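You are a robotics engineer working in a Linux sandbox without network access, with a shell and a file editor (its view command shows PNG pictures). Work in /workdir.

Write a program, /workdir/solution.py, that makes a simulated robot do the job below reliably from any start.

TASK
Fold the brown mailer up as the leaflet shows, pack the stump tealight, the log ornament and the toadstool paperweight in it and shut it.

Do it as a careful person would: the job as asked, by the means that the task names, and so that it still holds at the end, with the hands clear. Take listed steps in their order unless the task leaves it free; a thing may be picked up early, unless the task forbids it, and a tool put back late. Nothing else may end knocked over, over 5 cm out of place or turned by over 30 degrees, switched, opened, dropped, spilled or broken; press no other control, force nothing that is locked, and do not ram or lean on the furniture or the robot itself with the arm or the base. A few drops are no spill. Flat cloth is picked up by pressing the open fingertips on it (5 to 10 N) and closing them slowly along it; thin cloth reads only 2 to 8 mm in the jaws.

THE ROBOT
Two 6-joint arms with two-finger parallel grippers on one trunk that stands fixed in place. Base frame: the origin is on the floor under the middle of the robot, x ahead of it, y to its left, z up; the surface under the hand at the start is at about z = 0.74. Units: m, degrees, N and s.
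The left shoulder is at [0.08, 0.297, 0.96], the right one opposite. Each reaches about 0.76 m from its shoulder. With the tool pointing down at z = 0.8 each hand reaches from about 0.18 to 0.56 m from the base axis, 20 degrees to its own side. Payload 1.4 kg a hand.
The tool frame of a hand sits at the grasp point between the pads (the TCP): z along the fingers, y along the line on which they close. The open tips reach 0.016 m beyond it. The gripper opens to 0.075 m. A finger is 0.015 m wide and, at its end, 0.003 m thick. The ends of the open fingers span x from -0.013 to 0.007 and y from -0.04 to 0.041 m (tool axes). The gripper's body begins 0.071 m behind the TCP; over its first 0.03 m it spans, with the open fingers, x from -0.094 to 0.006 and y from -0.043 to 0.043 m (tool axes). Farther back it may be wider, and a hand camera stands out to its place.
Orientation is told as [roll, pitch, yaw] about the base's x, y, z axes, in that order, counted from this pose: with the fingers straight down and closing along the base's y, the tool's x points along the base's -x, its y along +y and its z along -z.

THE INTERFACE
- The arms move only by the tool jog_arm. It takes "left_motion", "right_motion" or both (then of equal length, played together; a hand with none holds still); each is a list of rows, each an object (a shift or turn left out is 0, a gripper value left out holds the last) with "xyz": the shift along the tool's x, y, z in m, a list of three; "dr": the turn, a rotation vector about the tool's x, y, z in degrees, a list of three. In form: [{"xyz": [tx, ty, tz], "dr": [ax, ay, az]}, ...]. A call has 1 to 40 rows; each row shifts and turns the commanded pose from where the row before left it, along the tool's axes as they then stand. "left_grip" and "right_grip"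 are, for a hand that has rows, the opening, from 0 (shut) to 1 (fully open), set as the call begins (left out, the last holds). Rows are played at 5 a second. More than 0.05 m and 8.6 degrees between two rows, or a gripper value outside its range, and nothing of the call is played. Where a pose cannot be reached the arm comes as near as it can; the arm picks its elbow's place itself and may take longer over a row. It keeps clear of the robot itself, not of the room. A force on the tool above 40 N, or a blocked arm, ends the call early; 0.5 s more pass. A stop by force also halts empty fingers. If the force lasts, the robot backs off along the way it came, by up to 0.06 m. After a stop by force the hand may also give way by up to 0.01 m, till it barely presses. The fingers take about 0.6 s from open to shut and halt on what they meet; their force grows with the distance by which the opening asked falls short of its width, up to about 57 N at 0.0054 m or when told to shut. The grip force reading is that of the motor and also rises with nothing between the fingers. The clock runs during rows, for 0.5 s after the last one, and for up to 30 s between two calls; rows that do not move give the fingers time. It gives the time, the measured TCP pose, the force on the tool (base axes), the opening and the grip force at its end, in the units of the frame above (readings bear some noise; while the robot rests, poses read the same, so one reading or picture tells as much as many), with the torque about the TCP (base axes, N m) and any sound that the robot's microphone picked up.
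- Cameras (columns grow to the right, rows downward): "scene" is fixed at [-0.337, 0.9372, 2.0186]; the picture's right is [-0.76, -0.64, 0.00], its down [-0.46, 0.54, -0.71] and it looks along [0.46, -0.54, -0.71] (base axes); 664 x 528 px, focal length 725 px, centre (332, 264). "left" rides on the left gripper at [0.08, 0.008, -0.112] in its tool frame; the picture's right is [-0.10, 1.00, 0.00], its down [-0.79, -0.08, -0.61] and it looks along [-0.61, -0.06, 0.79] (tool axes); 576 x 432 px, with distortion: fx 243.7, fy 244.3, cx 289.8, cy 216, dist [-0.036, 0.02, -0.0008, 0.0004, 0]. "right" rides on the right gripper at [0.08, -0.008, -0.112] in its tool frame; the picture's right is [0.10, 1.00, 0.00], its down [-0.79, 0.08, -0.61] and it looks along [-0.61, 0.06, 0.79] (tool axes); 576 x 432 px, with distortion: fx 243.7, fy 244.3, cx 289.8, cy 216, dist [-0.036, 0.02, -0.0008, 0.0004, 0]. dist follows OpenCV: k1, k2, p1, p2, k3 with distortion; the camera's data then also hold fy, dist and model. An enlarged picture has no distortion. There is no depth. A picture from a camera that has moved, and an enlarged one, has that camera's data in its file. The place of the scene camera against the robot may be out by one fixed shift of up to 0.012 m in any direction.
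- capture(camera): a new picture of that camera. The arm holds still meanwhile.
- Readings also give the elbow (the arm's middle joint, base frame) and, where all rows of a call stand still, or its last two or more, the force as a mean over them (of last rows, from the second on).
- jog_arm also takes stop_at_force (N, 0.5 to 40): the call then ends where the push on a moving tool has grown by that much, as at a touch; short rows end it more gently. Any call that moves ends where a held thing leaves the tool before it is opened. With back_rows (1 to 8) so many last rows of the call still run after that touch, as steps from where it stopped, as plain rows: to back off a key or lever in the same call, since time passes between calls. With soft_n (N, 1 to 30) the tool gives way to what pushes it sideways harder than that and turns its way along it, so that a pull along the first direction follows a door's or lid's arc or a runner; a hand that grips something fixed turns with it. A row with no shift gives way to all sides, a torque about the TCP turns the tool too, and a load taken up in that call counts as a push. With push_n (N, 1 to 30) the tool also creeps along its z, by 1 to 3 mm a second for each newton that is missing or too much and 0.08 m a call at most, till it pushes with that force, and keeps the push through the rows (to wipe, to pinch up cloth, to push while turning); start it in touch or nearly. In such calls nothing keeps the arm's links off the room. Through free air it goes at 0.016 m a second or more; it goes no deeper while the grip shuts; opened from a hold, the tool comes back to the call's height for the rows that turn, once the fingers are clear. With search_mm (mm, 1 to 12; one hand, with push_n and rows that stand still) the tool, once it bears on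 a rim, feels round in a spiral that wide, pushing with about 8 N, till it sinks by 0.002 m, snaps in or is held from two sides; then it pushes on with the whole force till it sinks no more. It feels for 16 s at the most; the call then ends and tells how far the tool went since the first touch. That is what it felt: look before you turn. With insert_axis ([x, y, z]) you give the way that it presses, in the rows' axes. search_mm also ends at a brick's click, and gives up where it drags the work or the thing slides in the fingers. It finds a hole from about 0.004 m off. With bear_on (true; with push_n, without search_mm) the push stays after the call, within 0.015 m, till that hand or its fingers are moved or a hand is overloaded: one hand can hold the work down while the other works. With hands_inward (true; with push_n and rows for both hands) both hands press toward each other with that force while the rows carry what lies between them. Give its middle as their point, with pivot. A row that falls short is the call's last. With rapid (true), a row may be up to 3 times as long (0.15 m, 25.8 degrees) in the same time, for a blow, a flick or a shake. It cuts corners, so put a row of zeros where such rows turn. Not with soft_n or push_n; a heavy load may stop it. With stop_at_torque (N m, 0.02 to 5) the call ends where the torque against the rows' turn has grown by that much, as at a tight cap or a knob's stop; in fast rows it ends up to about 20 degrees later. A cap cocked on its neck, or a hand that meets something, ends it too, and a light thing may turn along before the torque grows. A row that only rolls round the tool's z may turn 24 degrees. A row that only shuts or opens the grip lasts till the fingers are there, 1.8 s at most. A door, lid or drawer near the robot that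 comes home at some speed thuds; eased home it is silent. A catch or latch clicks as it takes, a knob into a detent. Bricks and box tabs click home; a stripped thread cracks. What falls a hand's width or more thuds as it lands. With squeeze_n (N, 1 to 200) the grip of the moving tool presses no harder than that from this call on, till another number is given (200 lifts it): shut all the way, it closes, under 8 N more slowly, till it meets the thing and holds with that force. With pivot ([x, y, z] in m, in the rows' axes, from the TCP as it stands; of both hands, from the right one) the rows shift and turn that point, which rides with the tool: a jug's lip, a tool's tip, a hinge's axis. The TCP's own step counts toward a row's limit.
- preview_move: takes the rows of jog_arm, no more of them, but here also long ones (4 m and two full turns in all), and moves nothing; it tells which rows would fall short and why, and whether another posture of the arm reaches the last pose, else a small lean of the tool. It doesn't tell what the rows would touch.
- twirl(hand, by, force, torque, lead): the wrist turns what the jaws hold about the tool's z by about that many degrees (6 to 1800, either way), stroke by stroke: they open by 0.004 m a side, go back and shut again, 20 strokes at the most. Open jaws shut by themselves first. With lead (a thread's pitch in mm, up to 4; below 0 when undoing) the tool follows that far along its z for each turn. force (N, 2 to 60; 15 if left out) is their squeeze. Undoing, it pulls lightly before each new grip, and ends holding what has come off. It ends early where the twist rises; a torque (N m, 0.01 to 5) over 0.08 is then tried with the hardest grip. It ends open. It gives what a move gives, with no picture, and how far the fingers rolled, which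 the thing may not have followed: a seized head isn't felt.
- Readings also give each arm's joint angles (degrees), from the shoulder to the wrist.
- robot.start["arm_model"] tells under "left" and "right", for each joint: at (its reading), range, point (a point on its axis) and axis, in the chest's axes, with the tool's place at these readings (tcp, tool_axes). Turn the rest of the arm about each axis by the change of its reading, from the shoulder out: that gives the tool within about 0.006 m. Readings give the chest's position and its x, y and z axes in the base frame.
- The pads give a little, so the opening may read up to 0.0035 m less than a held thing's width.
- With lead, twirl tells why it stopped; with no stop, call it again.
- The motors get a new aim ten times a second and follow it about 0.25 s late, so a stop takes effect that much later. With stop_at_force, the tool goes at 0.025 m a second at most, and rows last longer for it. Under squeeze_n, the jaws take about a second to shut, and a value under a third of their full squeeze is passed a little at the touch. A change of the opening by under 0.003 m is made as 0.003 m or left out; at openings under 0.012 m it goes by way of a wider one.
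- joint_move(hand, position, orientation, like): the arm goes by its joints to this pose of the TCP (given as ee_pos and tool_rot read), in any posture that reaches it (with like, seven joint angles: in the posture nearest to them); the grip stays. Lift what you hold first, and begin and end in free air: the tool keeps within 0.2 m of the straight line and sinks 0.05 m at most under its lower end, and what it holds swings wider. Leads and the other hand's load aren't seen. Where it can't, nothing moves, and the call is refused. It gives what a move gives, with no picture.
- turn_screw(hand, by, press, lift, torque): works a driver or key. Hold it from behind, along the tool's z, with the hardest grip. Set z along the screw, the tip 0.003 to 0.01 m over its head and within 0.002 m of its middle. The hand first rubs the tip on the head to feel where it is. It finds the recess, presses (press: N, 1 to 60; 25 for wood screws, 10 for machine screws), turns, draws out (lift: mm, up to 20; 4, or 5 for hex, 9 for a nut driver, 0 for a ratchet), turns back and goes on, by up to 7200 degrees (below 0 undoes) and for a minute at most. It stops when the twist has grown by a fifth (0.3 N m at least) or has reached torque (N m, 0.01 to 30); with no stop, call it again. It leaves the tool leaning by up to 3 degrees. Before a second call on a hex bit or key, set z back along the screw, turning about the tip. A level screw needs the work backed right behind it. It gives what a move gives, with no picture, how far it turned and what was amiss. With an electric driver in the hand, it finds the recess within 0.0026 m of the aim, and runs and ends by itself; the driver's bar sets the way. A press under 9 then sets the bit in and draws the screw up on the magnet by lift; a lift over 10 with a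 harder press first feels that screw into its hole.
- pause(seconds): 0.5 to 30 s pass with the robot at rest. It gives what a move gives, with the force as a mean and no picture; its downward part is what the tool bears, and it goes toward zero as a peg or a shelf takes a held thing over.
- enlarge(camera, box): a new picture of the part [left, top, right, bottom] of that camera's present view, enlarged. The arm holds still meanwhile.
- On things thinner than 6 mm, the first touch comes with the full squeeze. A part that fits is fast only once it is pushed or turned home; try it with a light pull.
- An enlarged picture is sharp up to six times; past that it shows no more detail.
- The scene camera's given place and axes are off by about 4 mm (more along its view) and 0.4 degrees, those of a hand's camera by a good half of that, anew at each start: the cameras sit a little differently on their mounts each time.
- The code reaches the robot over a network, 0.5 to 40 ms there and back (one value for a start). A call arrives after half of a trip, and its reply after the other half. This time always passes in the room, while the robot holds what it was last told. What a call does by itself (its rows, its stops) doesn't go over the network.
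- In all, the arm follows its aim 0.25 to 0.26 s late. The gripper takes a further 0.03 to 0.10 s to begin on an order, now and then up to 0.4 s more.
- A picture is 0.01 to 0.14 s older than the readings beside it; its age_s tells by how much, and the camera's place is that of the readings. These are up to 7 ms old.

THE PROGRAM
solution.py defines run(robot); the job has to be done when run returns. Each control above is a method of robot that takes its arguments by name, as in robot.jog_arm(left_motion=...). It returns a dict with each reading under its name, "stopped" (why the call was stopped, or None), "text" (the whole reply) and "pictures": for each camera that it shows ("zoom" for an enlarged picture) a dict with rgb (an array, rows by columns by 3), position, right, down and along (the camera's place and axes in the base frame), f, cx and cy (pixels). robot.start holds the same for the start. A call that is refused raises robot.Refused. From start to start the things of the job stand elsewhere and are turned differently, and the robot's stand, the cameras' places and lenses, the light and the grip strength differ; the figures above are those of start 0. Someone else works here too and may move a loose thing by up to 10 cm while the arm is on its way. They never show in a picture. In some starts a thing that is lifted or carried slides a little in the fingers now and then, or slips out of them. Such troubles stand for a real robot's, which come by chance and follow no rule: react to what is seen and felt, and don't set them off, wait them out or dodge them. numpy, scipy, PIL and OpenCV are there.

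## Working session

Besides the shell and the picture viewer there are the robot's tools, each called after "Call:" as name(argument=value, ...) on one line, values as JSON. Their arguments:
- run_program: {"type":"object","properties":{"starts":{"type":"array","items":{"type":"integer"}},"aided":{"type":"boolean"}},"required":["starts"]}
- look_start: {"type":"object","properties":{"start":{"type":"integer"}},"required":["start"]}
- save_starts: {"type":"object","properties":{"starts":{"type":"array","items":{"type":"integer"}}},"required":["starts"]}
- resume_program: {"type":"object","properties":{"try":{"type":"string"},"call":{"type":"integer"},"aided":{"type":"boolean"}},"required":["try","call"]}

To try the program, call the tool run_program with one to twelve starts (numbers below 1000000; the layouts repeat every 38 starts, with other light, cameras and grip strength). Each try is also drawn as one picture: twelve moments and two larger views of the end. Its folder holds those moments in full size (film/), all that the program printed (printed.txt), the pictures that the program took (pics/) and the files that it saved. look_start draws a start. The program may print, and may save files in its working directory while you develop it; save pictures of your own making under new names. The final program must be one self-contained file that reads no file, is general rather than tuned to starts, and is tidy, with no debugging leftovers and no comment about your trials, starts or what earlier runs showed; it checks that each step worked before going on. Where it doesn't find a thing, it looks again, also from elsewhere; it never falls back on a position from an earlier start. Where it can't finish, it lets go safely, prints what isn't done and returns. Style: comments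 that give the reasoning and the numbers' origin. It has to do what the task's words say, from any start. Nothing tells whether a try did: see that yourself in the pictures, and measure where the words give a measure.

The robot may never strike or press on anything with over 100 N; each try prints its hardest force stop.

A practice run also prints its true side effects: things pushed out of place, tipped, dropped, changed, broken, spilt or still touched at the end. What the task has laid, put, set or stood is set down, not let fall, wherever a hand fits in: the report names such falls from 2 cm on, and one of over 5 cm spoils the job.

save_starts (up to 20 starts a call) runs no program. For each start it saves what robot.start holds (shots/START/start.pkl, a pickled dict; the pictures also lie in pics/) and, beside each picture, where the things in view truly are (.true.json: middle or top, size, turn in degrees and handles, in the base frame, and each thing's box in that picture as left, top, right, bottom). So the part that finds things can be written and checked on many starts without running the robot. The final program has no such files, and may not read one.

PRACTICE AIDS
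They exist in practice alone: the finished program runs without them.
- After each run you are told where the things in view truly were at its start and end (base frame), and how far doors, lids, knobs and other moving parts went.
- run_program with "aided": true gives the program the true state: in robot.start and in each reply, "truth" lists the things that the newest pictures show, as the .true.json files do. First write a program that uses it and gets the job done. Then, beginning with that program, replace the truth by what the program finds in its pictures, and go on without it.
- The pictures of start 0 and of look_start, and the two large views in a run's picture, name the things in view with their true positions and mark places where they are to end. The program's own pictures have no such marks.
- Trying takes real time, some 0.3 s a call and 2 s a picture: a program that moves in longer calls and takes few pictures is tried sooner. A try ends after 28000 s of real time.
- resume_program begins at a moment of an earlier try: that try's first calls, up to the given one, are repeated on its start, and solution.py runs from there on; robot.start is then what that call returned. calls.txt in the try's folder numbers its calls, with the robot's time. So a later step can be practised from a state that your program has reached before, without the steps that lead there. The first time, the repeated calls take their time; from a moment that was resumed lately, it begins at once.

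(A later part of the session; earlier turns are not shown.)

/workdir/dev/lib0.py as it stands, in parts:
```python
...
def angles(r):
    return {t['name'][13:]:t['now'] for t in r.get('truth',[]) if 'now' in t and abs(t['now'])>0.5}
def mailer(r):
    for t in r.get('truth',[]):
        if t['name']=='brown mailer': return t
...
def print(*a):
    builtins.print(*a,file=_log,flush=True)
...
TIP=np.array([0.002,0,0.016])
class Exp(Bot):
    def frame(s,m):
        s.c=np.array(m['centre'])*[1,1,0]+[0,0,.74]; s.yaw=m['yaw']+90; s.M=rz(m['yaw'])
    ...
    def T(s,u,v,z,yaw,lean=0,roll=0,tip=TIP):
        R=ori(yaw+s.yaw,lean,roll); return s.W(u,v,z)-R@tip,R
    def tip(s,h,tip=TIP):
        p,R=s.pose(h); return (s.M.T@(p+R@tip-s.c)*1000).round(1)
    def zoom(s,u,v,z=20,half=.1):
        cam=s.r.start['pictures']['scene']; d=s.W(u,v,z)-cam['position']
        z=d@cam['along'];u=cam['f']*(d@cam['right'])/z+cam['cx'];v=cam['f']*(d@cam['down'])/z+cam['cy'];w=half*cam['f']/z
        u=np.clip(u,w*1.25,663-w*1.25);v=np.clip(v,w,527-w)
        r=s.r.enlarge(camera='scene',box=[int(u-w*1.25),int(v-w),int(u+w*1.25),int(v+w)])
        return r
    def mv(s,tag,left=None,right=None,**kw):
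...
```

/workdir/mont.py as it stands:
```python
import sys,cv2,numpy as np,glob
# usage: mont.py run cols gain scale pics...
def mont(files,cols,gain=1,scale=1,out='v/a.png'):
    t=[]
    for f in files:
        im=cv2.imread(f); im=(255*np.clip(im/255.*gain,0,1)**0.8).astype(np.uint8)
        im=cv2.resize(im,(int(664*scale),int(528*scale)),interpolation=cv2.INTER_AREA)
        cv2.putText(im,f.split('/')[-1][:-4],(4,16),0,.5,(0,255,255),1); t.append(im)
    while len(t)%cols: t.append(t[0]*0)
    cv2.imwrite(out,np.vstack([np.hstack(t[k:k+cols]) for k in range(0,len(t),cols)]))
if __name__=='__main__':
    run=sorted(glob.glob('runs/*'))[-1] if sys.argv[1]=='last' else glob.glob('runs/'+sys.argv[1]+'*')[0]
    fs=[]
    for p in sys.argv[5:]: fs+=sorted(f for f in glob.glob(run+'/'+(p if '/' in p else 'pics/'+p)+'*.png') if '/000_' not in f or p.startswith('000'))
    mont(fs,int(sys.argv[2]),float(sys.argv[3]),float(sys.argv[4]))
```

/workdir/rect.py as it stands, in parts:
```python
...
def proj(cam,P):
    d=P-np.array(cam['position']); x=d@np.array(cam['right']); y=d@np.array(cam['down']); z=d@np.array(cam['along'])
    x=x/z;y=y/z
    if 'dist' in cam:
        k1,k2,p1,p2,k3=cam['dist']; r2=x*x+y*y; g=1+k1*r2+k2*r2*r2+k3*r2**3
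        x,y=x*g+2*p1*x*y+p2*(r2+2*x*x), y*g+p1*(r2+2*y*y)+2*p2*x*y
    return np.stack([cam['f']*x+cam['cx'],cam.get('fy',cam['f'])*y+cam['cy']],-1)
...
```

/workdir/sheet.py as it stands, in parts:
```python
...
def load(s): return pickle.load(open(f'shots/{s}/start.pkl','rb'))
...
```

Call:
run_program(starts=[20], aided=true)

```text
start 20: the program ran to its end; ended at 42 s after 41 calls; force stops 0; side effects: mailer is still touched; picture: runs/005_start20/film.png
truly, at the start (base frame, m): brown mailer middle [0.405, 0.087, 0.741], turned -84.0 degrees; stump tealight middle [0.617, 0.336, 0.75], turned -89.0 degrees; brown mailer inside top [0.409, 0.088, 0.743], turned -84.0 degrees; log ornament middle [0.492, 0.313, 0.75], turned 100.0 degrees; toadstool paperweight middle [0.406, -0.281, 0.75], turned 74.0 degrees; brown mailer right front ear middle [0.336, -0.035, 0.741], turned to -0.0 degrees (shut 90.0, open 0.0); brown mailer left front ear middle [0.311, 0.191, 0.741], turned to -0.0 degrees (shut 90.0, open 0.0); brown mailer left outer wall middle [0.391, 0.21, 0.741], turned to -0.0 degrees (shut 90.0, open 0.0); brown mailer left wall top middle [0.388, 0.242, 0.741], turned to 0.0 degrees (shut 90.0, open 0.0); brown mailer left inner wall middle [0.384, 0.274, 0.741], turned to 0.0 degrees (shut 90.0, open 0.0); brown mailer front wall middle [0.322, 0.078, 0.741], turned to 0.0 degrees (shut 90.0, open 0.0); brown mailer right outer wall middle [0.418, -0.035, 0.741], turned to -0.0 degrees (shut 90.0, open 0.0); brown mailer right wall top middle [0.422, -0.068, 0.741], turned to 0.0 degrees (shut 90.0, open 0.0); brown mailer left back ear middle [0.474, 0.209, 0.741], turned to 0.0 degrees (shut 90.0, open 0.0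); brown mailer right inner wall middle [0.425, -0.1, 0.741], turned to 0.0 degrees (shut 90.0, open 0.0); brown mailer back wall middle [0.488, 0.096, 0.741], turned to -0.0 degrees (shut 90.0, open 0.0)
truly, at the end (base frame, m): brown mailer middle [0.405, 0.087, 0.741], turned -84.0 degrees; stump tealight middle [0.617, 0.336, 0.75], turned -89.0 degrees; brown mailer inside top [0.409, 0.087, 0.743], turned -84.0 degrees; log ornament middle [0.492, 0.313, 0.75], turned 100.0 degrees; toadstool paperweight middle [0.406, -0.281, 0.75], turned 74.0 degrees; brown mailer left outer wall middle [0.392, 0.209, 0.741], turned to 0.0 degrees (shut 90.0, open 0.0); brown mailer right inner wall middle [0.426, -0.1, 0.742], turned to -0.0 degrees (shut 90.0, open 0.0); brown mailer back wall middle [0.488, 0.096, 0.741], turned to 0.0 degrees (shut 90.0, open 0.0); brown mailer right wall top middle [0.422, -0.068, 0.742], turned to -0.0 degrees (shut 90.0, open 0.0); brown mailer front wall middle [0.323, 0.078, 0.742], turned to 0.0 degrees (shut 90.0, open 0.0); brown mailer left back ear middle [0.475, 0.209, 0.742], turned to 0.0 degrees (shut 90.0, open 0.0); brown mailer left front ear middle [0.311, 0.191, 0.742], turned to 0.0 degrees (shut 90.0, open 0.0); brown mailer left wall top middle [0.388, 0.242, 0.742], turned to -0.0 degrees (shut 90.0, open 0.0); brown mailer right outer wall middle [0.419, -0.035, 0.742], turned to 0.0 degrees (shut 90.0, open 0.0); brown mailer left inner wall middle [0.385, 0.274, 0.742], turned to -0.0 degrees (shut 90.0, open 0.0); brown mailer right back ear middle [0.499, -0.017, 0.742], turned to 0.0 degrees (shut 90.0, open 0.0)
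truly, parts that move: brown mailer right front ear turns from 90 (shut) to 0 (open) degrees: -0 at the start, -0 to -0 on the way, 0 at the end; brown mailer left front ear turns from 90 (shut) to 0 (open) degrees: -0 at the start, -0 to -0 on the way, 0 at the end; brown mailer left outer wall turns from 90 (shut) to 0 (open) degrees: -0 at the start, -0 to -0 on the way, 0 at the end; brown mailer left wall top turns from 90 (shut) to 0 (open) degrees: 0 at the start, 0 to 0 on the way, -0 at the end; brown mailer left inner wall turns from 90 (shut) to 0 (open) degrees: 0 at the start, 0 to 0 on the way, -0 at the end; brown mailer front wall turns from 90 (shut) to 0 (open) degrees: 0 at the start, 0 to 0 on the way, 0 at the end; brown mailer right outer wall turns from 90 (shut) to 0 (open) degrees: -0 at the start, -0 to -0 on the way, 0 at the end; brown mailer right wall top turns from 90 (shut) to 0 (open) degrees: 0 at the start, 0 to 0 on the way, -0 at the end
```

```bash
cd /workdir; d=$(ls -d runs/* | tail -1); ls $d; cat $d/log.txt | cut -c1-260; python3 mont.py last 4 1.6 .7 '*zoom'
```

```text
calls.txt
film
film.png
log.txt
pics
printed.txt
solution.py
up l cmd [-40.   0.  80.] tip [-41.3   2.6  83.7] F [0.2 0.2 0.7] r cmd [240.  -0.  80.] tip [240.2  -0.3  81.5] F [-0.1 -2.6 -0.1] {} [0. 0. 1.] -84.0 0
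down l cmd [-40.   0.  20.] tip [-40.9   3.2  23.6] F [-0.2  0.3  0.5] r cmd [240.  -0.  20.] tip [240.4   2.9  21.2] F [ 0.1 -0.5  0.5] {} [0. 0. 1.] -84.0 0
down l cmd [-40.   0.  10.] tip [-41.4   1.7  11.5] F [-0.2 -0.1  0.9] r cmd [240.  -0.  10.] tip [240.5   0.9  10.8] F [-0.1  0.1  0.4] {} [0. 0. 1.] -84.0 0
down l cmd [-40.   0.   5.] tip [-41.1   1.8   7.3] F [-0.3 -0.4  0.6] r cmd [240.  -0.   5.] tip [240.3   0.9   6.4] F [0.1 0.3 0.6] {} [0. 0. 1.] -84.0 0
down l cmd [-40.   0.   0.] tip [-41.2   1.8   5.9] F [-0.6 -0.2  2.9] r cmd [240.  -0.   0.] tip [240.9   1.1   2.6] F [ 0.4 -0.7  2.4] {} [0. 0. 1.] -84.0 0
down l cmd [-40.   0.  -5.] tip [-41.    1.8   5.7] F [-1.5 -1.4  7.2] r cmd [240.  -0.  -5.] tip [240.7   1.1   2.4] F [ 0.6 -0.2  4. ] {} [0. 0. 1.] -84.0 0
down l cmd [-40.   0. -10.] tip [-40.7   1.6   5.3] F [-2.4 -1.9 10.9] r cmd [240.  -0.  -5.] tip [240.7   1.1   2.5] F [0.2 0.7 2.9] {} [0. 0. 1.] -84.0 0
down l cmd [-40.   0. -15.] tip [-40.8   1.7   4.5] F [-2.8 -2.9 14.1] r cmd [240.  -0.  -5.] tip [240.7   1.2   2.4] F [0.1 0.4 2.5] {} [0. 0. 1.] -84.0 0
down l cmd [-40.   0. -20.] tip [-41.    1.8   4.1] F [-3.  -4.3 17.1] r cmd [240.  -0.  -5.] tip [240.7   1.2   2.4] F [0.  0.7 2.8] {} [0. 0. 1.] -84.0 0
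in r cmd [230.   0.  -3.] tip [237.5   1.4   2.4] F [2.8 0.7 3. ] {} [0. 0. 1.] -84.0 0
in r cmd [220.  -0.  -3.] tip [226.1   3.6   2.2] F [2.4 1.  2.2] {} [0. 0. 1.] -84.0 0
in r cmd [210.  -0.  -3.] tip [216.7   4.3   2.2] F [ 2.6 -0.7  3.8] {} [0. 0. 1.] -84.0 0
in r cmd [200.   0.  -3.] tip [215.6   4.2   2.2] F [ 6.1 -0.7  5.8] {} [0. 0. 1.] -84.0 0
lift r cmd [200.   0.   5.] tip [215.5   4.2   2.5] F [4.7 1.2 1.3] {} [0. 0. 1.] -84.0 0
lift r cmd [200.   0.  12.] tip [215.8   1.6   3.4] F [ 4.   2.1 -1.4] {} [0. 0. 1.] -84.0 0
lift r cmd [200.   0.  20.] tip [204.1   0.4  15.2] F [-0.1  0.4 -0.6] {} [0. 0. 1.] -84.0 0
lift r cmd [195.   0.  30.] tip [199.   -1.6  24.3] F [-0.  -0.7 -0.7] {} [0. 0. 1.] -84.0 0
fold r cmd [170.  -0.  30.] tip [173.3  -0.5  29.6] F [ 0.2 -1.4  0.3] {} [0. 0. 1.] -84.0 0
fold r cmd [140.  -0.  30.] tip [142.6  -0.3  32.7] F [ 0.1 -2.1  0.4] {} [0. 0. 1.] -84.0 0
fold r cmd [120.  -0.  40.] tip [121.7  -1.8  39.1] F [-0.4 -0.4 -0.6] {} [0. 0. 1.] -84.0 0
fold r cmd [100.   0.  45.] tip [100.6   0.2  47.6] F [ 0.6 -2.1  0.5] {} [0. 0. 1.] -84.0 0
fold r cmd [85. -0. 45.] tip [85.8 -0.3 48. ] F [ 1.5 -3.5  0.9] {} [0. 0. 1.] -84.0 0
back r cmd [100.   0.  45.] tip [99.8 -1.  42.6] F [-0.9  2.1 -1.1] {} [0. 0. 1.] -84.0 0
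back r cmd [130.   0.  45.] tip [130.   -0.2  42.8] F [-0.9  3.  -1.1] {} [0. 0. 1.] -84.0 0
back r cmd [220.  -0.  60.] tip [222.3   1.   54.9] F [ 0.1  1.5 -0.7] {} [0. 0. 1.] -84.0 0
{}
```

View /workdir/v/a.png

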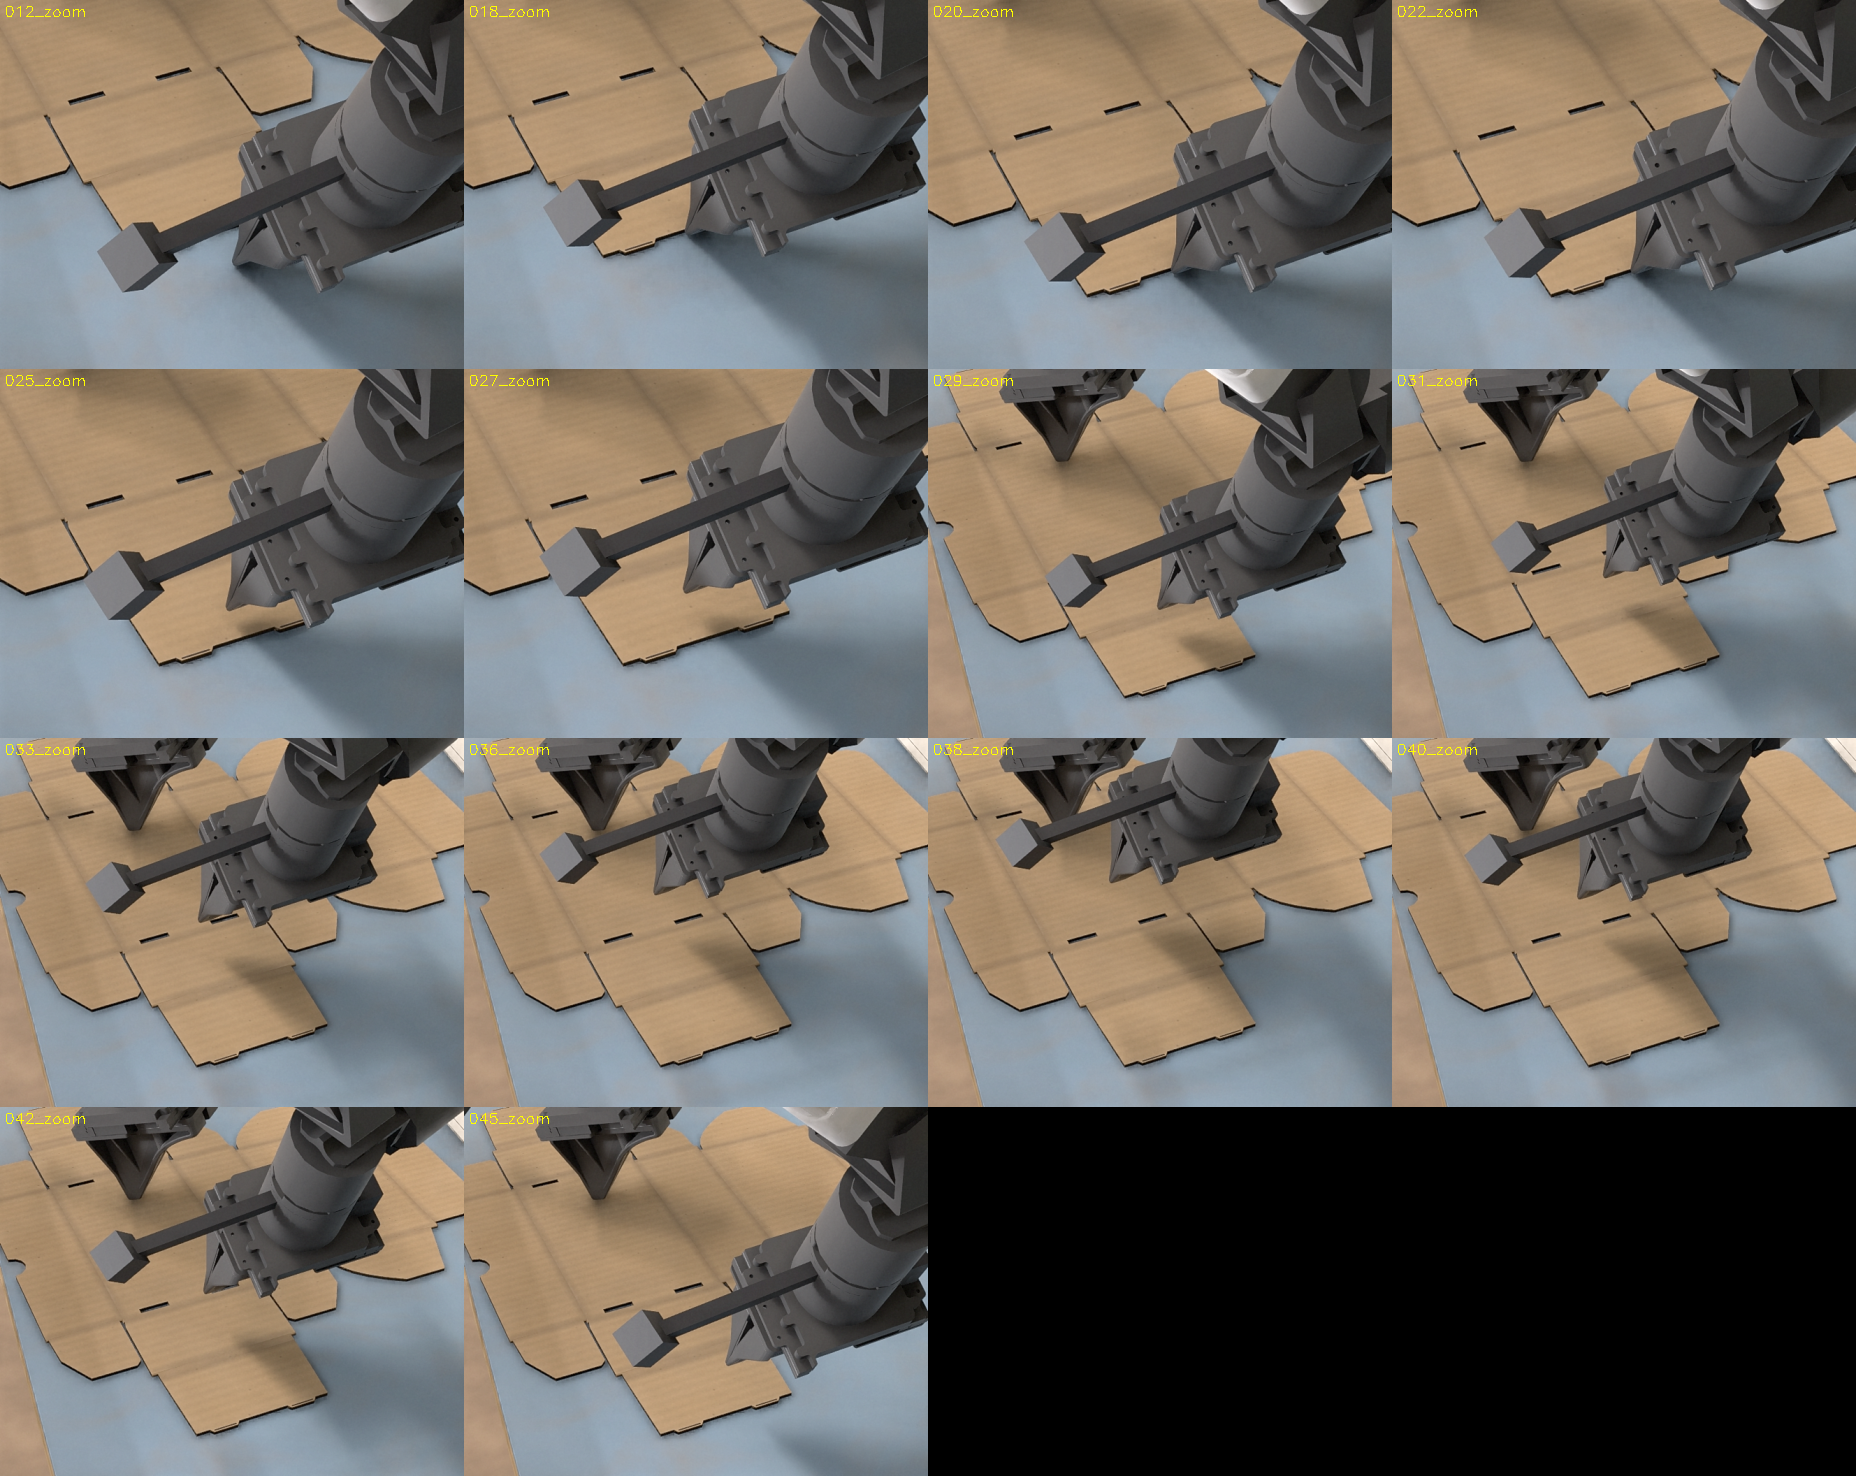

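```bash
cd /workdir; cat > dev/e3.py <<'E'
def run(robot):
    b=Exp(robot); b.frame(mailer(robot.start)); T=b.T
    A=np.array([0,-.0375,.016])
    import functools
    b.tip=lambda h,tip=None: Exp.tip(b,h,A if h=='right' else TIP)
    b.mv('up',left=[T(-40,0,80,-45,20)],right=[T(240,0,80,0,0,10,A)],lg=0,rg=1)
    robot.capture(camera='scene')
    b.mv('down',left=[T(-40,0,10,-45,20),T(-40,0,-20,-45,20)])
    for roll in (3,15,30):
        print('ROLL',roll)
        b.mv('down',right=[T(235,0,40,0,0,roll,A),T(235,0,10,0,0,roll,A),T(235,0,-3,0,0,roll,A)])
        b.mv('in',right=[T(198,0,-3,0,0,roll,A)],step=.005)
        b.zoom(210,0,0,.06)
        for u,z in ((198,5),(198,10),(198,15),(198,20),(198,30)):
            r=b.mv('lift',right=[T(u,0,z,0,0,roll,A)],step=.003)
        b.zoom(170,0)
        if angles(r): break
    for u,z in ((170,30),(140,30),(120,40),(100,45),(85,45)):
        b.mv('fold',right=[T(u,0,z,0,0,roll,A)],step=.01); b.zoom(130,0,40,.13)
    for u,z in ((100,45),(130,45),(220,60)):
        b.mv('back',right=[T(u,0,z,0,0,roll,A)],step=.01); b.zoom(130,0,40,.13)
    r=robot.pause(seconds=10); print(angles(r))
E
cat dev/lib0.py dev/e3.py > solution.py
```

```text
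(no output)
```

Call:
run_program(starts=[20], aided=true)

```text
start 20: the program ran to its end; ended at 40 s after 29 calls; force stops 0; side effects: mailer is still touched; picture: runs/006_start20/film.png
truly, at the start (base frame, m): brown mailer middle [0.405, 0.087, 0.741], turned -84.0 degrees; stump tealight middle [0.617, 0.336, 0.75], turned -89.0 degrees; brown mailer inside top [0.409, 0.088, 0.743], turned -84.0 degrees; log ornament middle [0.492, 0.313, 0.75], turned 100.0 degrees; toadstool paperweight middle [0.406, -0.281, 0.75], turned 74.0 degrees; brown mailer right front ear middle [0.336, -0.035, 0.741], turned to -0.0 degrees (shut 90.0, open 0.0); brown mailer left front ear middle [0.311, 0.191, 0.741], turned to -0.0 degrees (shut 90.0, open 0.0); brown mailer left outer wall middle [0.391, 0.21, 0.741], turned to -0.0 degrees (shut 90.0, open 0.0); brown mailer left wall top middle [0.388, 0.242, 0.741], turned to 0.0 degrees (shut 90.0, open 0.0); brown mailer left inner wall middle [0.384, 0.274, 0.741], turned to 0.0 degrees (shut 90.0, open 0.0); brown mailer front wall middle [0.322, 0.078, 0.741], turned to 0.0 degrees (shut 90.0, open 0.0); brown mailer right outer wall middle [0.418, -0.035, 0.741], turned to -0.0 degrees (shut 90.0, open 0.0); brown mailer right wall top middle [0.422, -0.068, 0.741], turned to 0.0 degrees (shut 90.0, open 0.0); brown mailer left back ear middle [0.474, 0.209, 0.741], turned to 0.0 degrees (shut 90.0, open 0.0); brown mailer right inner wall middle [0.425, -0.1, 0.741], turned to 0.0 degrees (shut 90.0, open 0.0); brown mailer back wall middle [0.488, 0.096, 0.741], turned to -0.0 degrees (shut 90.0, open 0.0)
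truly, at the end (base frame, m): brown mailer middle [0.405, 0.087, 0.741], turned -84.0 degrees; stump tealight middle [0.617, 0.336, 0.75], turned -89.0 degrees; brown mailer inside top [0.409, 0.088, 0.743], turned -84.0 degrees; log ornament middle [0.492, 0.313, 0.75], turned 100.0 degrees; toadstool paperweight middle [0.406, -0.281, 0.75], turned 74.0 degrees; brown mailer right inner wall middle [0.426, -0.1, 0.743], turned to 1.1 degrees (shut 90.0, open 0.0); brown mailer right wall top middle [0.422, -0.068, 0.742], turned to 0.9 degrees (shut 90.0, open 0.0); brown mailer left outer wall middle [0.392, 0.209, 0.742], turned to 0.0 degrees (shut 90.0, open 0.0); brown mailer right outer wall middle [0.419, -0.035, 0.741], turned to 0.0 degrees (shut 90.0, open 0.0); brown mailer back wall middle [0.488, 0.096, 0.741], turned to 0.0 degrees (shut 90.0, open 0.0); brown mailer front wall middle [0.323, 0.078, 0.742], turned to 0.0 degrees (shut 90.0, open 0.0); brown mailer left back ear middle [0.475, 0.209, 0.742], turned to 0.0 degrees (shut 90.0, open 0.0); brown mailer left front ear middle [0.311, 0.191, 0.742], turned to 0.0 degrees (shut 90.0, open 0.0); brown mailer left wall top middle [0.389, 0.242, 0.742], turned to -0.0 degrees (shut 90.0, open 0.0); brown mailer right front ear middle [0.336, -0.035, 0.742], turned to -0.0 degrees (shut 90.0, open 0.0); brown mailer right back ear middle [0.499, -0.017, 0.742], turned to 0.0 degrees (shut 90.0, open 0.0)
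truly, parts that move: brown mailer right front ear turns from 90 (shut) to 0 (open) degrees: -0 at the start, -0 to -0 on the way, -0 at the end; brown mailer left front ear turns from 90 (shut) to 0 (open) degrees: -0 at the start, -0 to -0 on the way, 0 at the end; brown mailer left outer wall turns from 90 (shut) to 0 (open) degrees: -0 at the start, -0 to -0 on the way, 0 at the end; brown mailer left wall top turns from 90 (shut) to 0 (open) degrees: 0 at the start, 0 to 0 on the way, -0 at the end; brown mailer left inner wall turns from 90 (shut) to 0 (open) degrees: 0 at the start, 0 to 0 on the way, -0 at the end; brown mailer front wall turns from 90 (shut) to 0 (open) degrees: 0 at the start, 0 to 0 on the way, 0 at the end; brown mailer right outer wall turns from 90 (shut) to 0 (open) degrees: -0 at the start, -0 to 4.4 on the way, 0 at the end; brown mailer right wall top turns from 90 (shut) to 0 (open) degrees: 0 at the start, 0 to 2.5 on the way, 0.9 at the end
```

```bash
cd /workdir; d=$(ls -d runs/* | tail -1); cat $d/log.txt | cut -c1-260; python3 mont.py last 4 1.6 .6 '*zoom'
```

```text
up l cmd [-40.   0.  80.] tip [-41.    2.8  83.8] F [0.1 0.2 0.8] r cmd [203.  -2.  87.] tip [239.9  -2.4  80.1] F [ 0.8 -2.9 -0.2] {} [0. 0. 1.] -84.0 0
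down l cmd [-40.   0. -20.] tip [-40.8   4.6   4.5] F [-3.2 -5.1 17.1] {} [0. 0. 1.] -84.0 0
ROLL 3
down r cmd [198.  -2.  -1.] tip [234.8   1.9   0.1] F [-0.1  0.6  2.2] {} [0. 0. 1.] -84.0 0
in r cmd [161.  -2.  -1.] tip [215.7   1.7   2.9] F [ 4.2 -1.9  2.6] {'right inner wall': 0.9, 'right wall top': 1.1} [0. 0. 1.] -84.0 0
lift r cmd [161.  -2.   7.] tip [215.6   1.6   4.3] F [ 4.2 -0.6 -0.5] {'right inner wall': 1.0, 'right wall top': 1.2} [0. 0. 1.] -84.0 0
lift r cmd [161.  -2.  12.] tip [215.6   1.7   5.1] F [ 3.3  1.  -0.6] {'right inner wall': 1.0, 'right wall top': 1.2, 'right outer wall': 0.8} [0. 0. 1.] -84.0 0
lift r cmd [161.  -2.  17.] tip [215.6   1.7   9.5] F [ 2.4  0.3 -1. ] {'right inner wall': 1.0, 'right wall top': 1.2, 'right outer wall': 2.7} [0. 0. 1.] -84.0 0
lift r cmd [161.  -2.  22.] tip [215.    1.6  15.7] F [ 2.1  0.2 -0.8] {'right inner wall': 2.2, 'right wall top': 2.5, 'right outer wall': 4.4} [0. 0. 1.] -84.0 0
lift r cmd [161.  -2.  32.] tip [203.3   0.3  25.6] F [ 0.   1.2 -0.5] {'right wall top': 0.9, 'right inner wall': 1.1} [0. 0. 1.] -84.0 0
fold r cmd [133.  -2.  32.] tip [173.8   2.4  29.7] F [ 1.5 -2.5  0.2] {'right wall top': 0.9, 'right inner wall': 1.1} [0. 0. 1.] -84.0 0
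fold r cmd [103.  -2.  32.] tip [142.8   2.8  32.8] F [ 1.3 -1.7 -0. ] {'right wall top': 0.9, 'right inner wall': 1.1} [0. 0. 1.] -84.0 0
fold r cmd [83. -2. 42.] tip [126.2   0.6  41.8] F [ 3.3 -3.3  0.1] {'right wall top': 0.9, 'right inner wall': 1.1} [0. 0. 1.] -84.0 0
fold r cmd [63. -2. 47.] tip [127.7  -2.9  48.1] F [ 7.2 -2.6  0.5] {'right wall top': 0.9, 'right inner wall': 1.1} [0. 0. 1.] -84.0 0
fold r cmd [48. -2. 47.] tip [127.4  -2.9  53.2] F [10.1 -0.9  2.4] {'right wall top': 0.9, 'right inner wall': 1.1} [0. 0. 1.] -84.0 0
back r cmd [63. -2. 47.] tip [127.5  -0.9  50.9] F [3.7 3.5 2.2] {'right wall top': 0.9, 'right inner wall': 1.1} [0. 0. 1.] -84.0 0
back r cmd [93. -2. 47.] tip [132.9  -2.7  42.6] F [-1.7  2.1 -0.4] {'right wall top': 0.9, 'right inner wall': 1.1} [0. 0. 1.] -84.0 0
back r cmd [183.  -2.  62.] tip [222.5  -1.5  56.2] F [-0.9  2.3 -0.2] {'right inner wall': 1.1, 'right wall top': 0.9} [0. 0. 1.] -84.0 0
{'right inner wall': 1.1, 'right wall top': 0.9}
```

View /workdir/v/a.png

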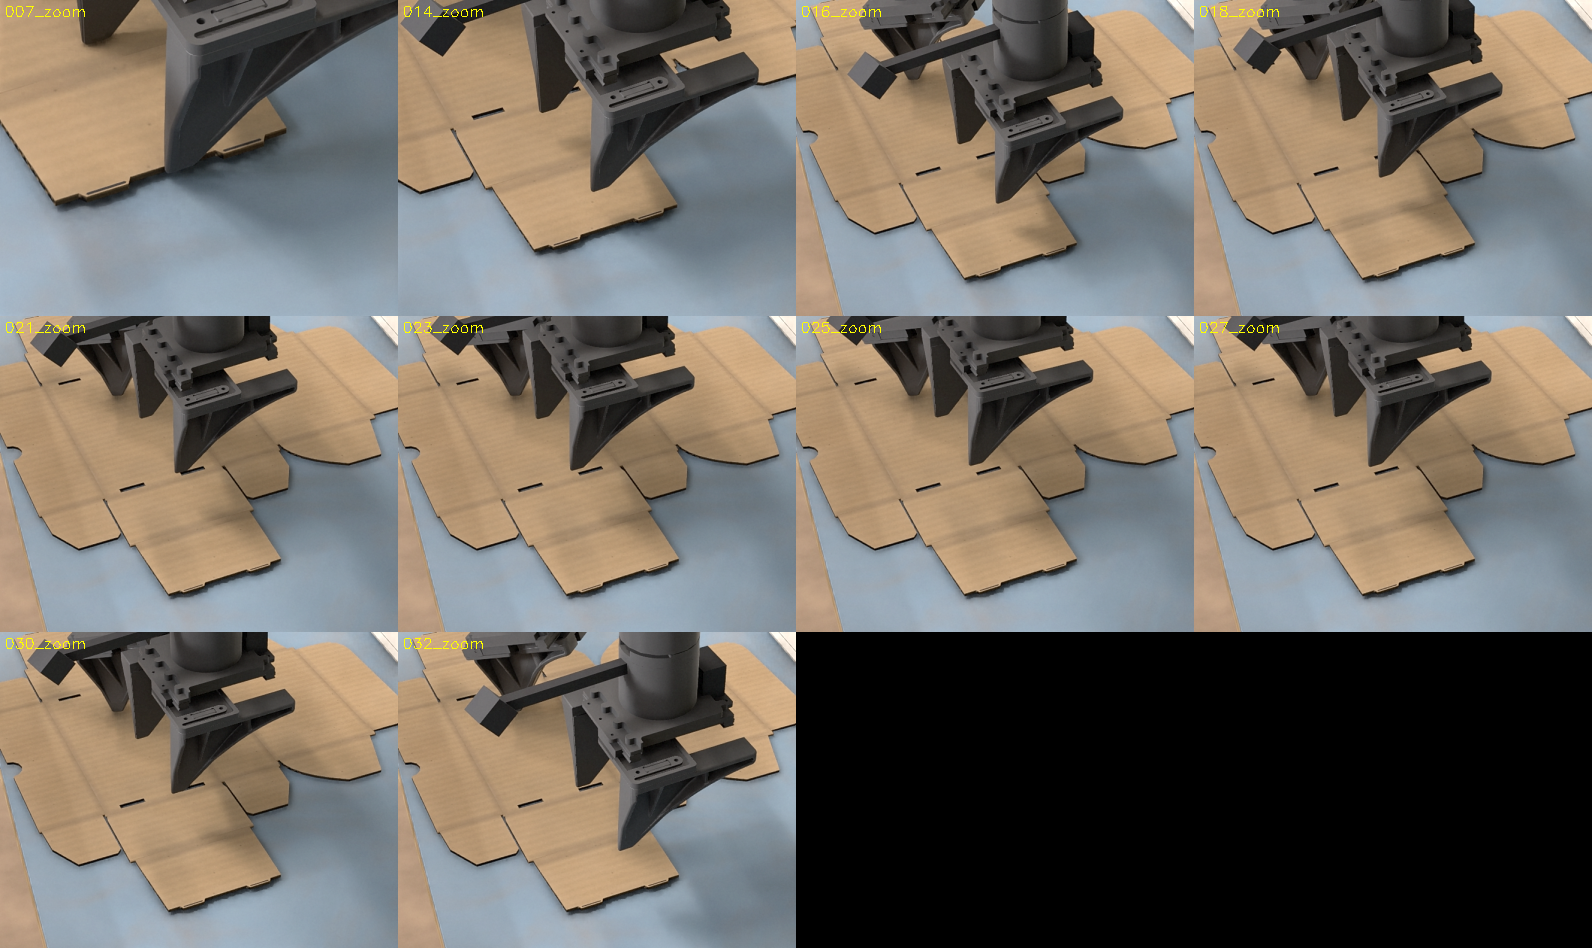

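```bash
cd /workdir; cat > dev/e3.py <<'E'
def run(robot):
    b=Exp(robot); b.frame(mailer(robot.start)); T=b.T
    A=np.array([0,-.0375,.016])
    b.tip=lambda h,tip=None: Exp.tip(b,h,A if h=='right' else TIP)
    b.mv('up',left=[T(-60,0,80,-70,30)],right=[T(240,0,80,0,0,10,A)],lg=0,rg=1)
    robot.capture(camera='scene')
    b.mv('down',left=[T(-60,0,10,-70,30),T(-60,0,-20,-70,30)])
    for roll in (20,35,10):
        print('ROLL',roll)
        b.mv('down',right=[T(235,0,40,0,0,roll,A),T(235,0,10,0,0,roll,A),T(235,0,-4,0,0,roll,A)])
        b.mv('in',right=[T(198,0,-4,0,0,roll,A)],step=.005)
        r=b.mv('lift',right=[T(195,0,25,0,0,roll,A)],step=.006)
        b.zoom(200,0,20,.07)
        if sum(angles(r).values())>8: break
    for u,z,roll in ((180,35,35),(160,35,40),(140,35,40),(120,40,40),(100,45,40),(85,45,40),(70,45,40)):
        b.mv('fold',right=[T(u,0,z,0,0,roll,A)],step=.01); b.zoom(130,0,40,.13)
    for u,z in ((100,45),(130,45),(220,60)):
        b.mv('back',right=[T(u,0,z,0,0,roll,A)],step=.01); b.zoom(130,0,40,.13)
    r=robot.pause(seconds=10); print(angles(r))
E
cat dev/lib0.py dev/e3.py > solution.py
```

```text
(no output)
```

Call:
run_program(starts=[20], aided=true)

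```text
start 20: the program ran to its end; ended at 39 s after 28 calls; force stops 1, the hardest at 40 N; side effects: none; picture: runs/007_start20/film.png
truly, at the start (base frame, m): brown mailer middle [0.405, 0.087, 0.741], turned -84.0 degrees; stump tealight middle [0.617, 0.336, 0.75], turned -89.0 degrees; brown mailer inside top [0.409, 0.088, 0.743], turned -84.0 degrees; log ornament middle [0.492, 0.313, 0.75], turned 100.0 degrees; toadstool paperweight middle [0.406, -0.281, 0.75], turned 74.0 degrees; brown mailer right front ear middle [0.336, -0.035, 0.741], turned to -0.0 degrees (shut 90.0, open 0.0); brown mailer left front ear middle [0.311, 0.191, 0.741], turned to -0.0 degrees (shut 90.0, open 0.0); brown mailer left outer wall middle [0.391, 0.21, 0.741], turned to -0.0 degrees (shut 90.0, open 0.0); brown mailer left wall top middle [0.388, 0.242, 0.741], turned to 0.0 degrees (shut 90.0, open 0.0); brown mailer left inner wall middle [0.384, 0.274, 0.741], turned to 0.0 degrees (shut 90.0, open 0.0); brown mailer front wall middle [0.322, 0.078, 0.741], turned to 0.0 degrees (shut 90.0, open 0.0); brown mailer right outer wall middle [0.418, -0.035, 0.741], turned to -0.0 degrees (shut 90.0, open 0.0); brown mailer right wall top middle [0.422, -0.068, 0.741], turned to 0.0 degrees (shut 90.0, open 0.0); brown mailer left back ear middle [0.474, 0.209, 0.741], turned to 0.0 degrees (shut 90.0, open 0.0); brown mailer right inner wall middle [0.425, -0.1, 0.741], turned to 0.0 degrees (shut 90.0, open 0.0); brown mailer back wall middle [0.488, 0.096, 0.741], turned to -0.0 degrees (shut 90.0, open 0.0)
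truly, at the end (base frame, m): brown mailer middle [0.408, 0.088, 0.742], turned -84.0 degrees; stump tealight middle [0.617, 0.336, 0.75], turned -89.0 degrees; brown mailer inside top [0.412, 0.089, 0.743], turned -84.0 degrees; log ornament middle [0.492, 0.313, 0.75], turned 100.0 degrees; toadstool paperweight middle [0.406, -0.281, 0.75], turned 74.0 degrees; brown mailer left outer wall middle [0.395, 0.211, 0.742], turned to 0.1 degrees (shut 90.0, open 0.0); brown mailer right inner wall middle [0.428, -0.099, 0.742], turned to 0.3 degrees (shut 90.0, open 0.0); brown mailer left wall top middle [0.392, 0.243, 0.742], turned to -0.0 degrees (shut 90.0, open 0.0); brown mailer left back ear middle [0.478, 0.21, 0.742], turned to 0.2 degrees (shut 90.0, open 0.0); brown mailer right wall top middle [0.425, -0.067, 0.742], turned to 0.2 degrees (shut 90.0, open 0.0); brown mailer left front ear middle [0.315, 0.193, 0.742], turned to 0.1 degrees (shut 90.0, open 0.0); brown mailer back wall middle [0.491, 0.097, 0.742], turned to 0.0 degrees (shut 90.0, open 0.0); brown mailer front wall middle [0.325, 0.08, 0.742], turned to 0.2 degrees (shut 90.0, open 0.0); brown mailer right outer wall middle [0.421, -0.034, 0.742], turned to 0.2 degrees (shut 90.0, open 0.0); brown mailer left inner wall middle [0.389, 0.275, 0.742], turned to -0.0 degrees (shut 90.0, open 0.0); brown mailer right front ear middle [0.338, -0.033, 0.742], turned to 0.0 degrees (shut 90.0, open 0.0)
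truly, parts that move: brown mailer right front ear turns from 90 (shut) to 0 (open) degrees: -0 at the start, -0 to -0 on the way, 0 at the end; brown mailer left front ear turns from 90 (shut) to 0 (open) degrees: -0 at the start, -0 to 0.1 on the way, 0.1 at the end; brown mailer left outer wall turns from 90 (shut) to 0 (open) degrees: -0 at the start, -0 to 0.1 on the way, 0.1 at the end; brown mailer left wall top turns from 90 (shut) to 0 (open) degrees: 0 at the start, 0 to 0 on the way, -0 at the end; brown mailer left inner wall turns from 90 (shut) to 0 (open) degrees: 0 at the start, 0 to 0 on the way, -0 at the end; brown mailer front wall turns from 90 (shut) to 0 (open) degrees: 0 at the start, 0 to 0.2 on the way, 0.2 at the end; brown mailer right outer wall turns from 90 (shut) to 0 (open) degrees: -0 at the start, -0 to 4.6 on the way, 0.2 at the end; brown mailer right wall top turns from 90 (shut) to 0 (open) degrees: 0 at the start, 0 to 9.3 on the way, 0.2 at the end
```

```bash
cd /workdir; d=$(ls -d runs/* | tail -1); cat $d/log.txt | cut -c1-260; python3 mont.py last 4 1.6 .6 '*zoom'
```

```text
up l cmd [-60.  -0.  80.] tip [-59.9   1.8  83.8] F [0.6 0.2 1. ] r cmd [203.  -2.  87.] tip [239.8  -2.4  80.1] F [ 0.5 -2.  -0. ] {} [0. 0. 1.] -84.0 0
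down l cmd [-60.  -0. -20.] tip [-56.6   6.    6.2] F [-5.4 -6.8 19.6] {} [1. 2. 1.] -84.0 0
ROLL 20
down r cmd [200.  -2.   9.] tip [234.5   0.8   1.2] F [ 0.2 -1.4  4.8] {} [1. 2. 1.] -84.0 0
in r cmd [163.  -2.   9.] tip [216.1  -0.4   1.5] F [ 4.2 -1.6  3.9] {} [1. 2. 1.] -84.0 0
lift r cmd [160.  -2.  38.] tip [215.5  -0.5  16.9] F [ 3.5  0.9 -1.1] {'right inner wall': 2.5, 'right wall top': 2.9, 'right outer wall': 4.6} [1. 2. 1.] -84.0 0
fold r cmd [149.  -2.  57.] tip [212.3  -0.4  24.2] F [5.8 1.5 0.8] {'right inner wall': 6.9, 'right wall top': 7.1, 'right outer wall': 3.7} [1. 2. 1.] -84.0 0
fold r cmd [131.  -2.  59.] tip [210.6  -0.6  21.9] F [11.   0.3  2.9] {'right inner wall': 10.2, 'right wall top': 9.3} [1. 2. 1.] -84.0 0
STOPPED stopped in row 4 (left hand): the force on the tool passed its limit at 40 N (the readings are from after the stop); the commanded pose is now the measured one
fold r cmd [185.  -5.  34.] tip [219.1  -5.4  18.5] F [14.9 -4.   5.3] {} [-1.  3.  2.] -84.0 0
fold r cmd [91. -2. 64.] tip [112.5   5.9  48.1] F [-0.1  1.6 -0.1] {} [-1.  3.  2.] -84.0 0
fold r cmd [71. -2. 69.] tip [91.   4.6 54. ] F [ 1.3 -1.6 -0. ] {} [-1.  3.  2.] -84.0 0
fold r cmd [56. -2. 69.] tip [77.   4.  55.4] F [ 0.8 -2.3  0.3] {} [-1.  3.  2.] -84.0 0
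fold r cmd [41. -2. 69.] tip [62.6  3.6 57.5] F [ 0.8 -1.1  0.7] {} [-1.  3.  2.] -84.0 0
back r cmd [71. -2. 69.] tip [91.5  3.7 48.2] F [-0.6  2.3 -0.9] {} [-1.  3.  2.] -84.0 0
back r cmd [101.  -2.  69.] tip [119.6   2.4  47.8] F [-0.6  1.9 -0.9] {} [-1.  3.  2.] -84.0 0
back r cmd [191.  -2.  84.] tip [209.7   2.9  57. ] F [-0.2  1.6 -0.7] {} [-1.  3.  2.] -84.0 0
{}
```

View /workdir/v/a.png

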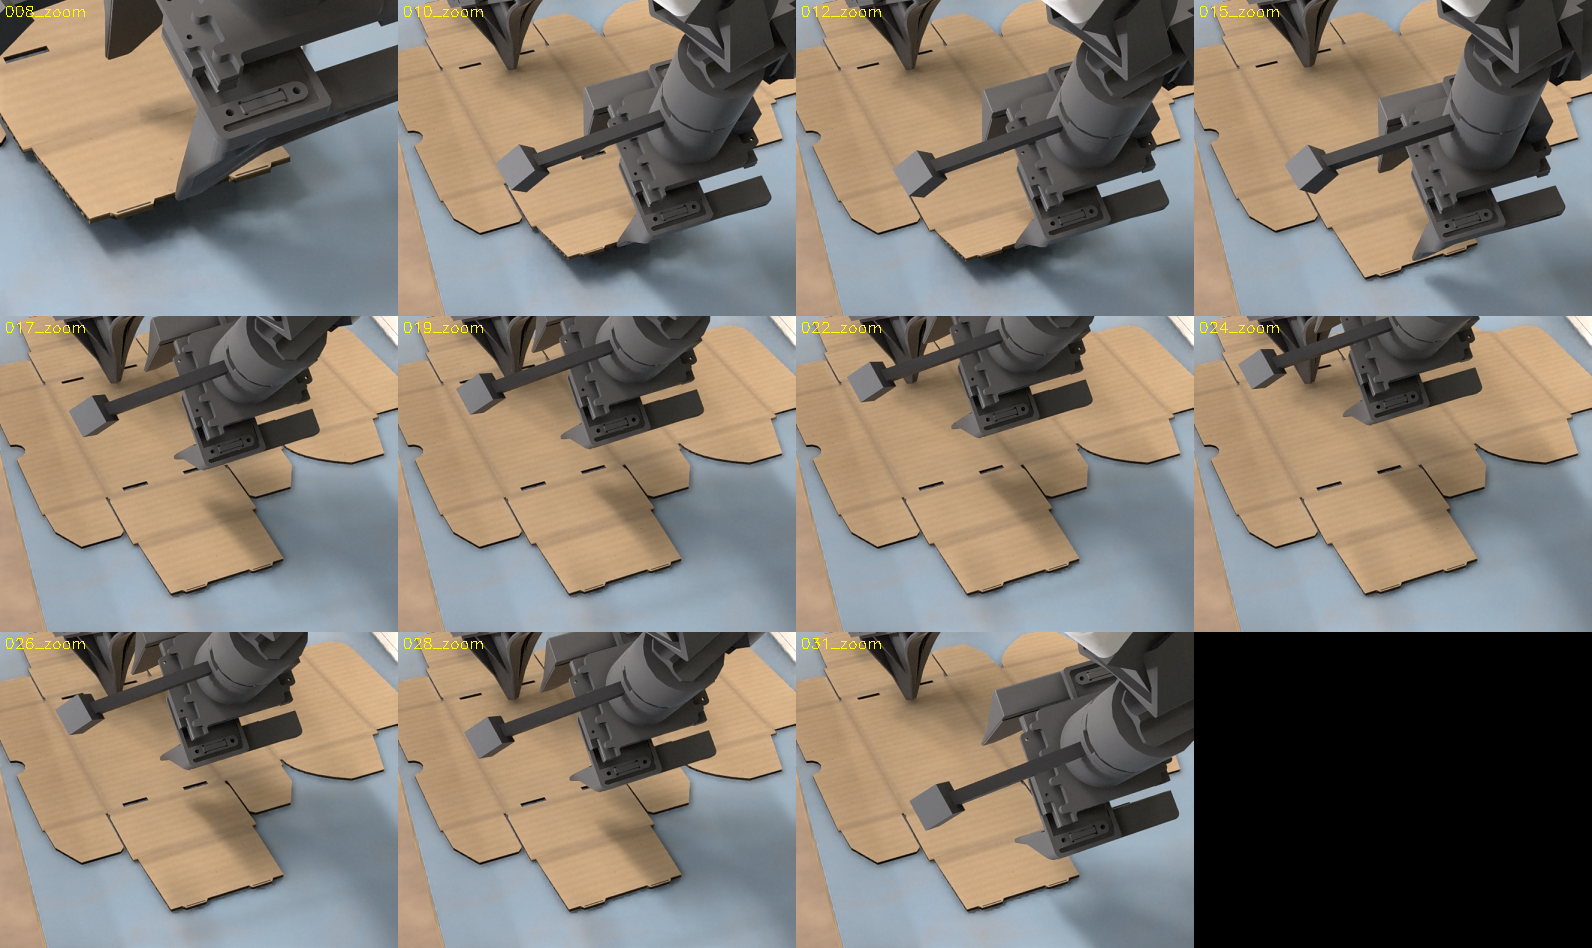

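```bash
cd /workdir
cat > model.py <<'E'
import numpy as np,pickle,cv2
from scipy.spatial.transform import Rotation as Rot
from scipy.spatial import ConvexHull
def box(x0,x1,y0,y1,z0,z1): return np.array([[x,y,z] for x in(x0,x1) for y in(y0,y1) for z in(z0,z1)],float)
def cyl(cx,cy,r,z0,z1): return np.array([[cx+r*np.cos(a),cy+r*np.sin(a),z] for a in np.arange(8)*np.pi/4 for z in(z0,z1)])
def gripper(w,hand='right'):
    "convex pieces in the tool frame, mm"
    P=[]
    for s in(1,-1):
        def sl(z,x0,x1,t): return [[x,s*(w/2+y),z] for x in(x0,x1) for y in(0,t)]
        P.append(np.array(sl(16,-7,5,2.5)+sl(-10,-28,6,7)+sl(-42,-58,6,19),float))
        P.append(np.array(sl(-42,-58,6,19)+sl(-58,-96,6,19)+sl(-68,-96,6,19),float))
    P.append(box(-94,6,-43,43,-92,-68))
    P.append(cyl(-44,0,30,-200,-90))
    P.append(box(-96,-73,-15,15,-115,-90))
    y=8 if hand=='left' else -8
    c=np.array([80,y,-112.]); al=np.array([-.61,-.06*y/8,.79]); r=np.array([-.1*y/8,1,0]); d=np.cross(al,r)
    P.append(np.array([c+al*a+r*b+d*e for a in(0,-24) for b in(-12,12) for e in(-12,12)]))
    P.append(np.array([q+[0,b,e] for q in(c-al*12,np.array([-15,0,-135.])) for b in(-5,5) for e in(-5,5)]))
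    return P
def draw(im,cam,pts,col):
    from rect import proj
    uv=proj(cam,pts); h=cv2.convexHull(uv.astype(np.float32)); cv2.polylines(im,[np.round(h*8).astype(np.int32)],True,col,1,cv2.LINE_AA,3)
if __name__=='__main__':
    import json,re
    L=[l for l in open('runs/004_start20/printed.txt') if l.startswith('POSE')]
    ims=[]
    for l,n,w in zip(L,(33,35,38,40,43,45),(75,)*5+(0,)):
        p,R=eval(l[5:].replace('] [','], [',1)); p=np.array(p);R=np.array(R)
        cam=json.load(open(f'runs/004_start20/pics/0{n}_zoom.json')); im=cv2.imread(f'runs/004_start20/pics/0{n}_zoom.png'); im=cv2.convertScaleAbs(im,alpha=2.5)
        for g in gripper(w): draw(im,cam,g/1000@R.T+p,(0,255,0))
        ims.append(im)
    cv2.imwrite('v/a.png',np.vstack([np.hstack(ims[:3]),np.hstack(ims[3:])]))
E
python3 model.py
```

```text
(no output)
```

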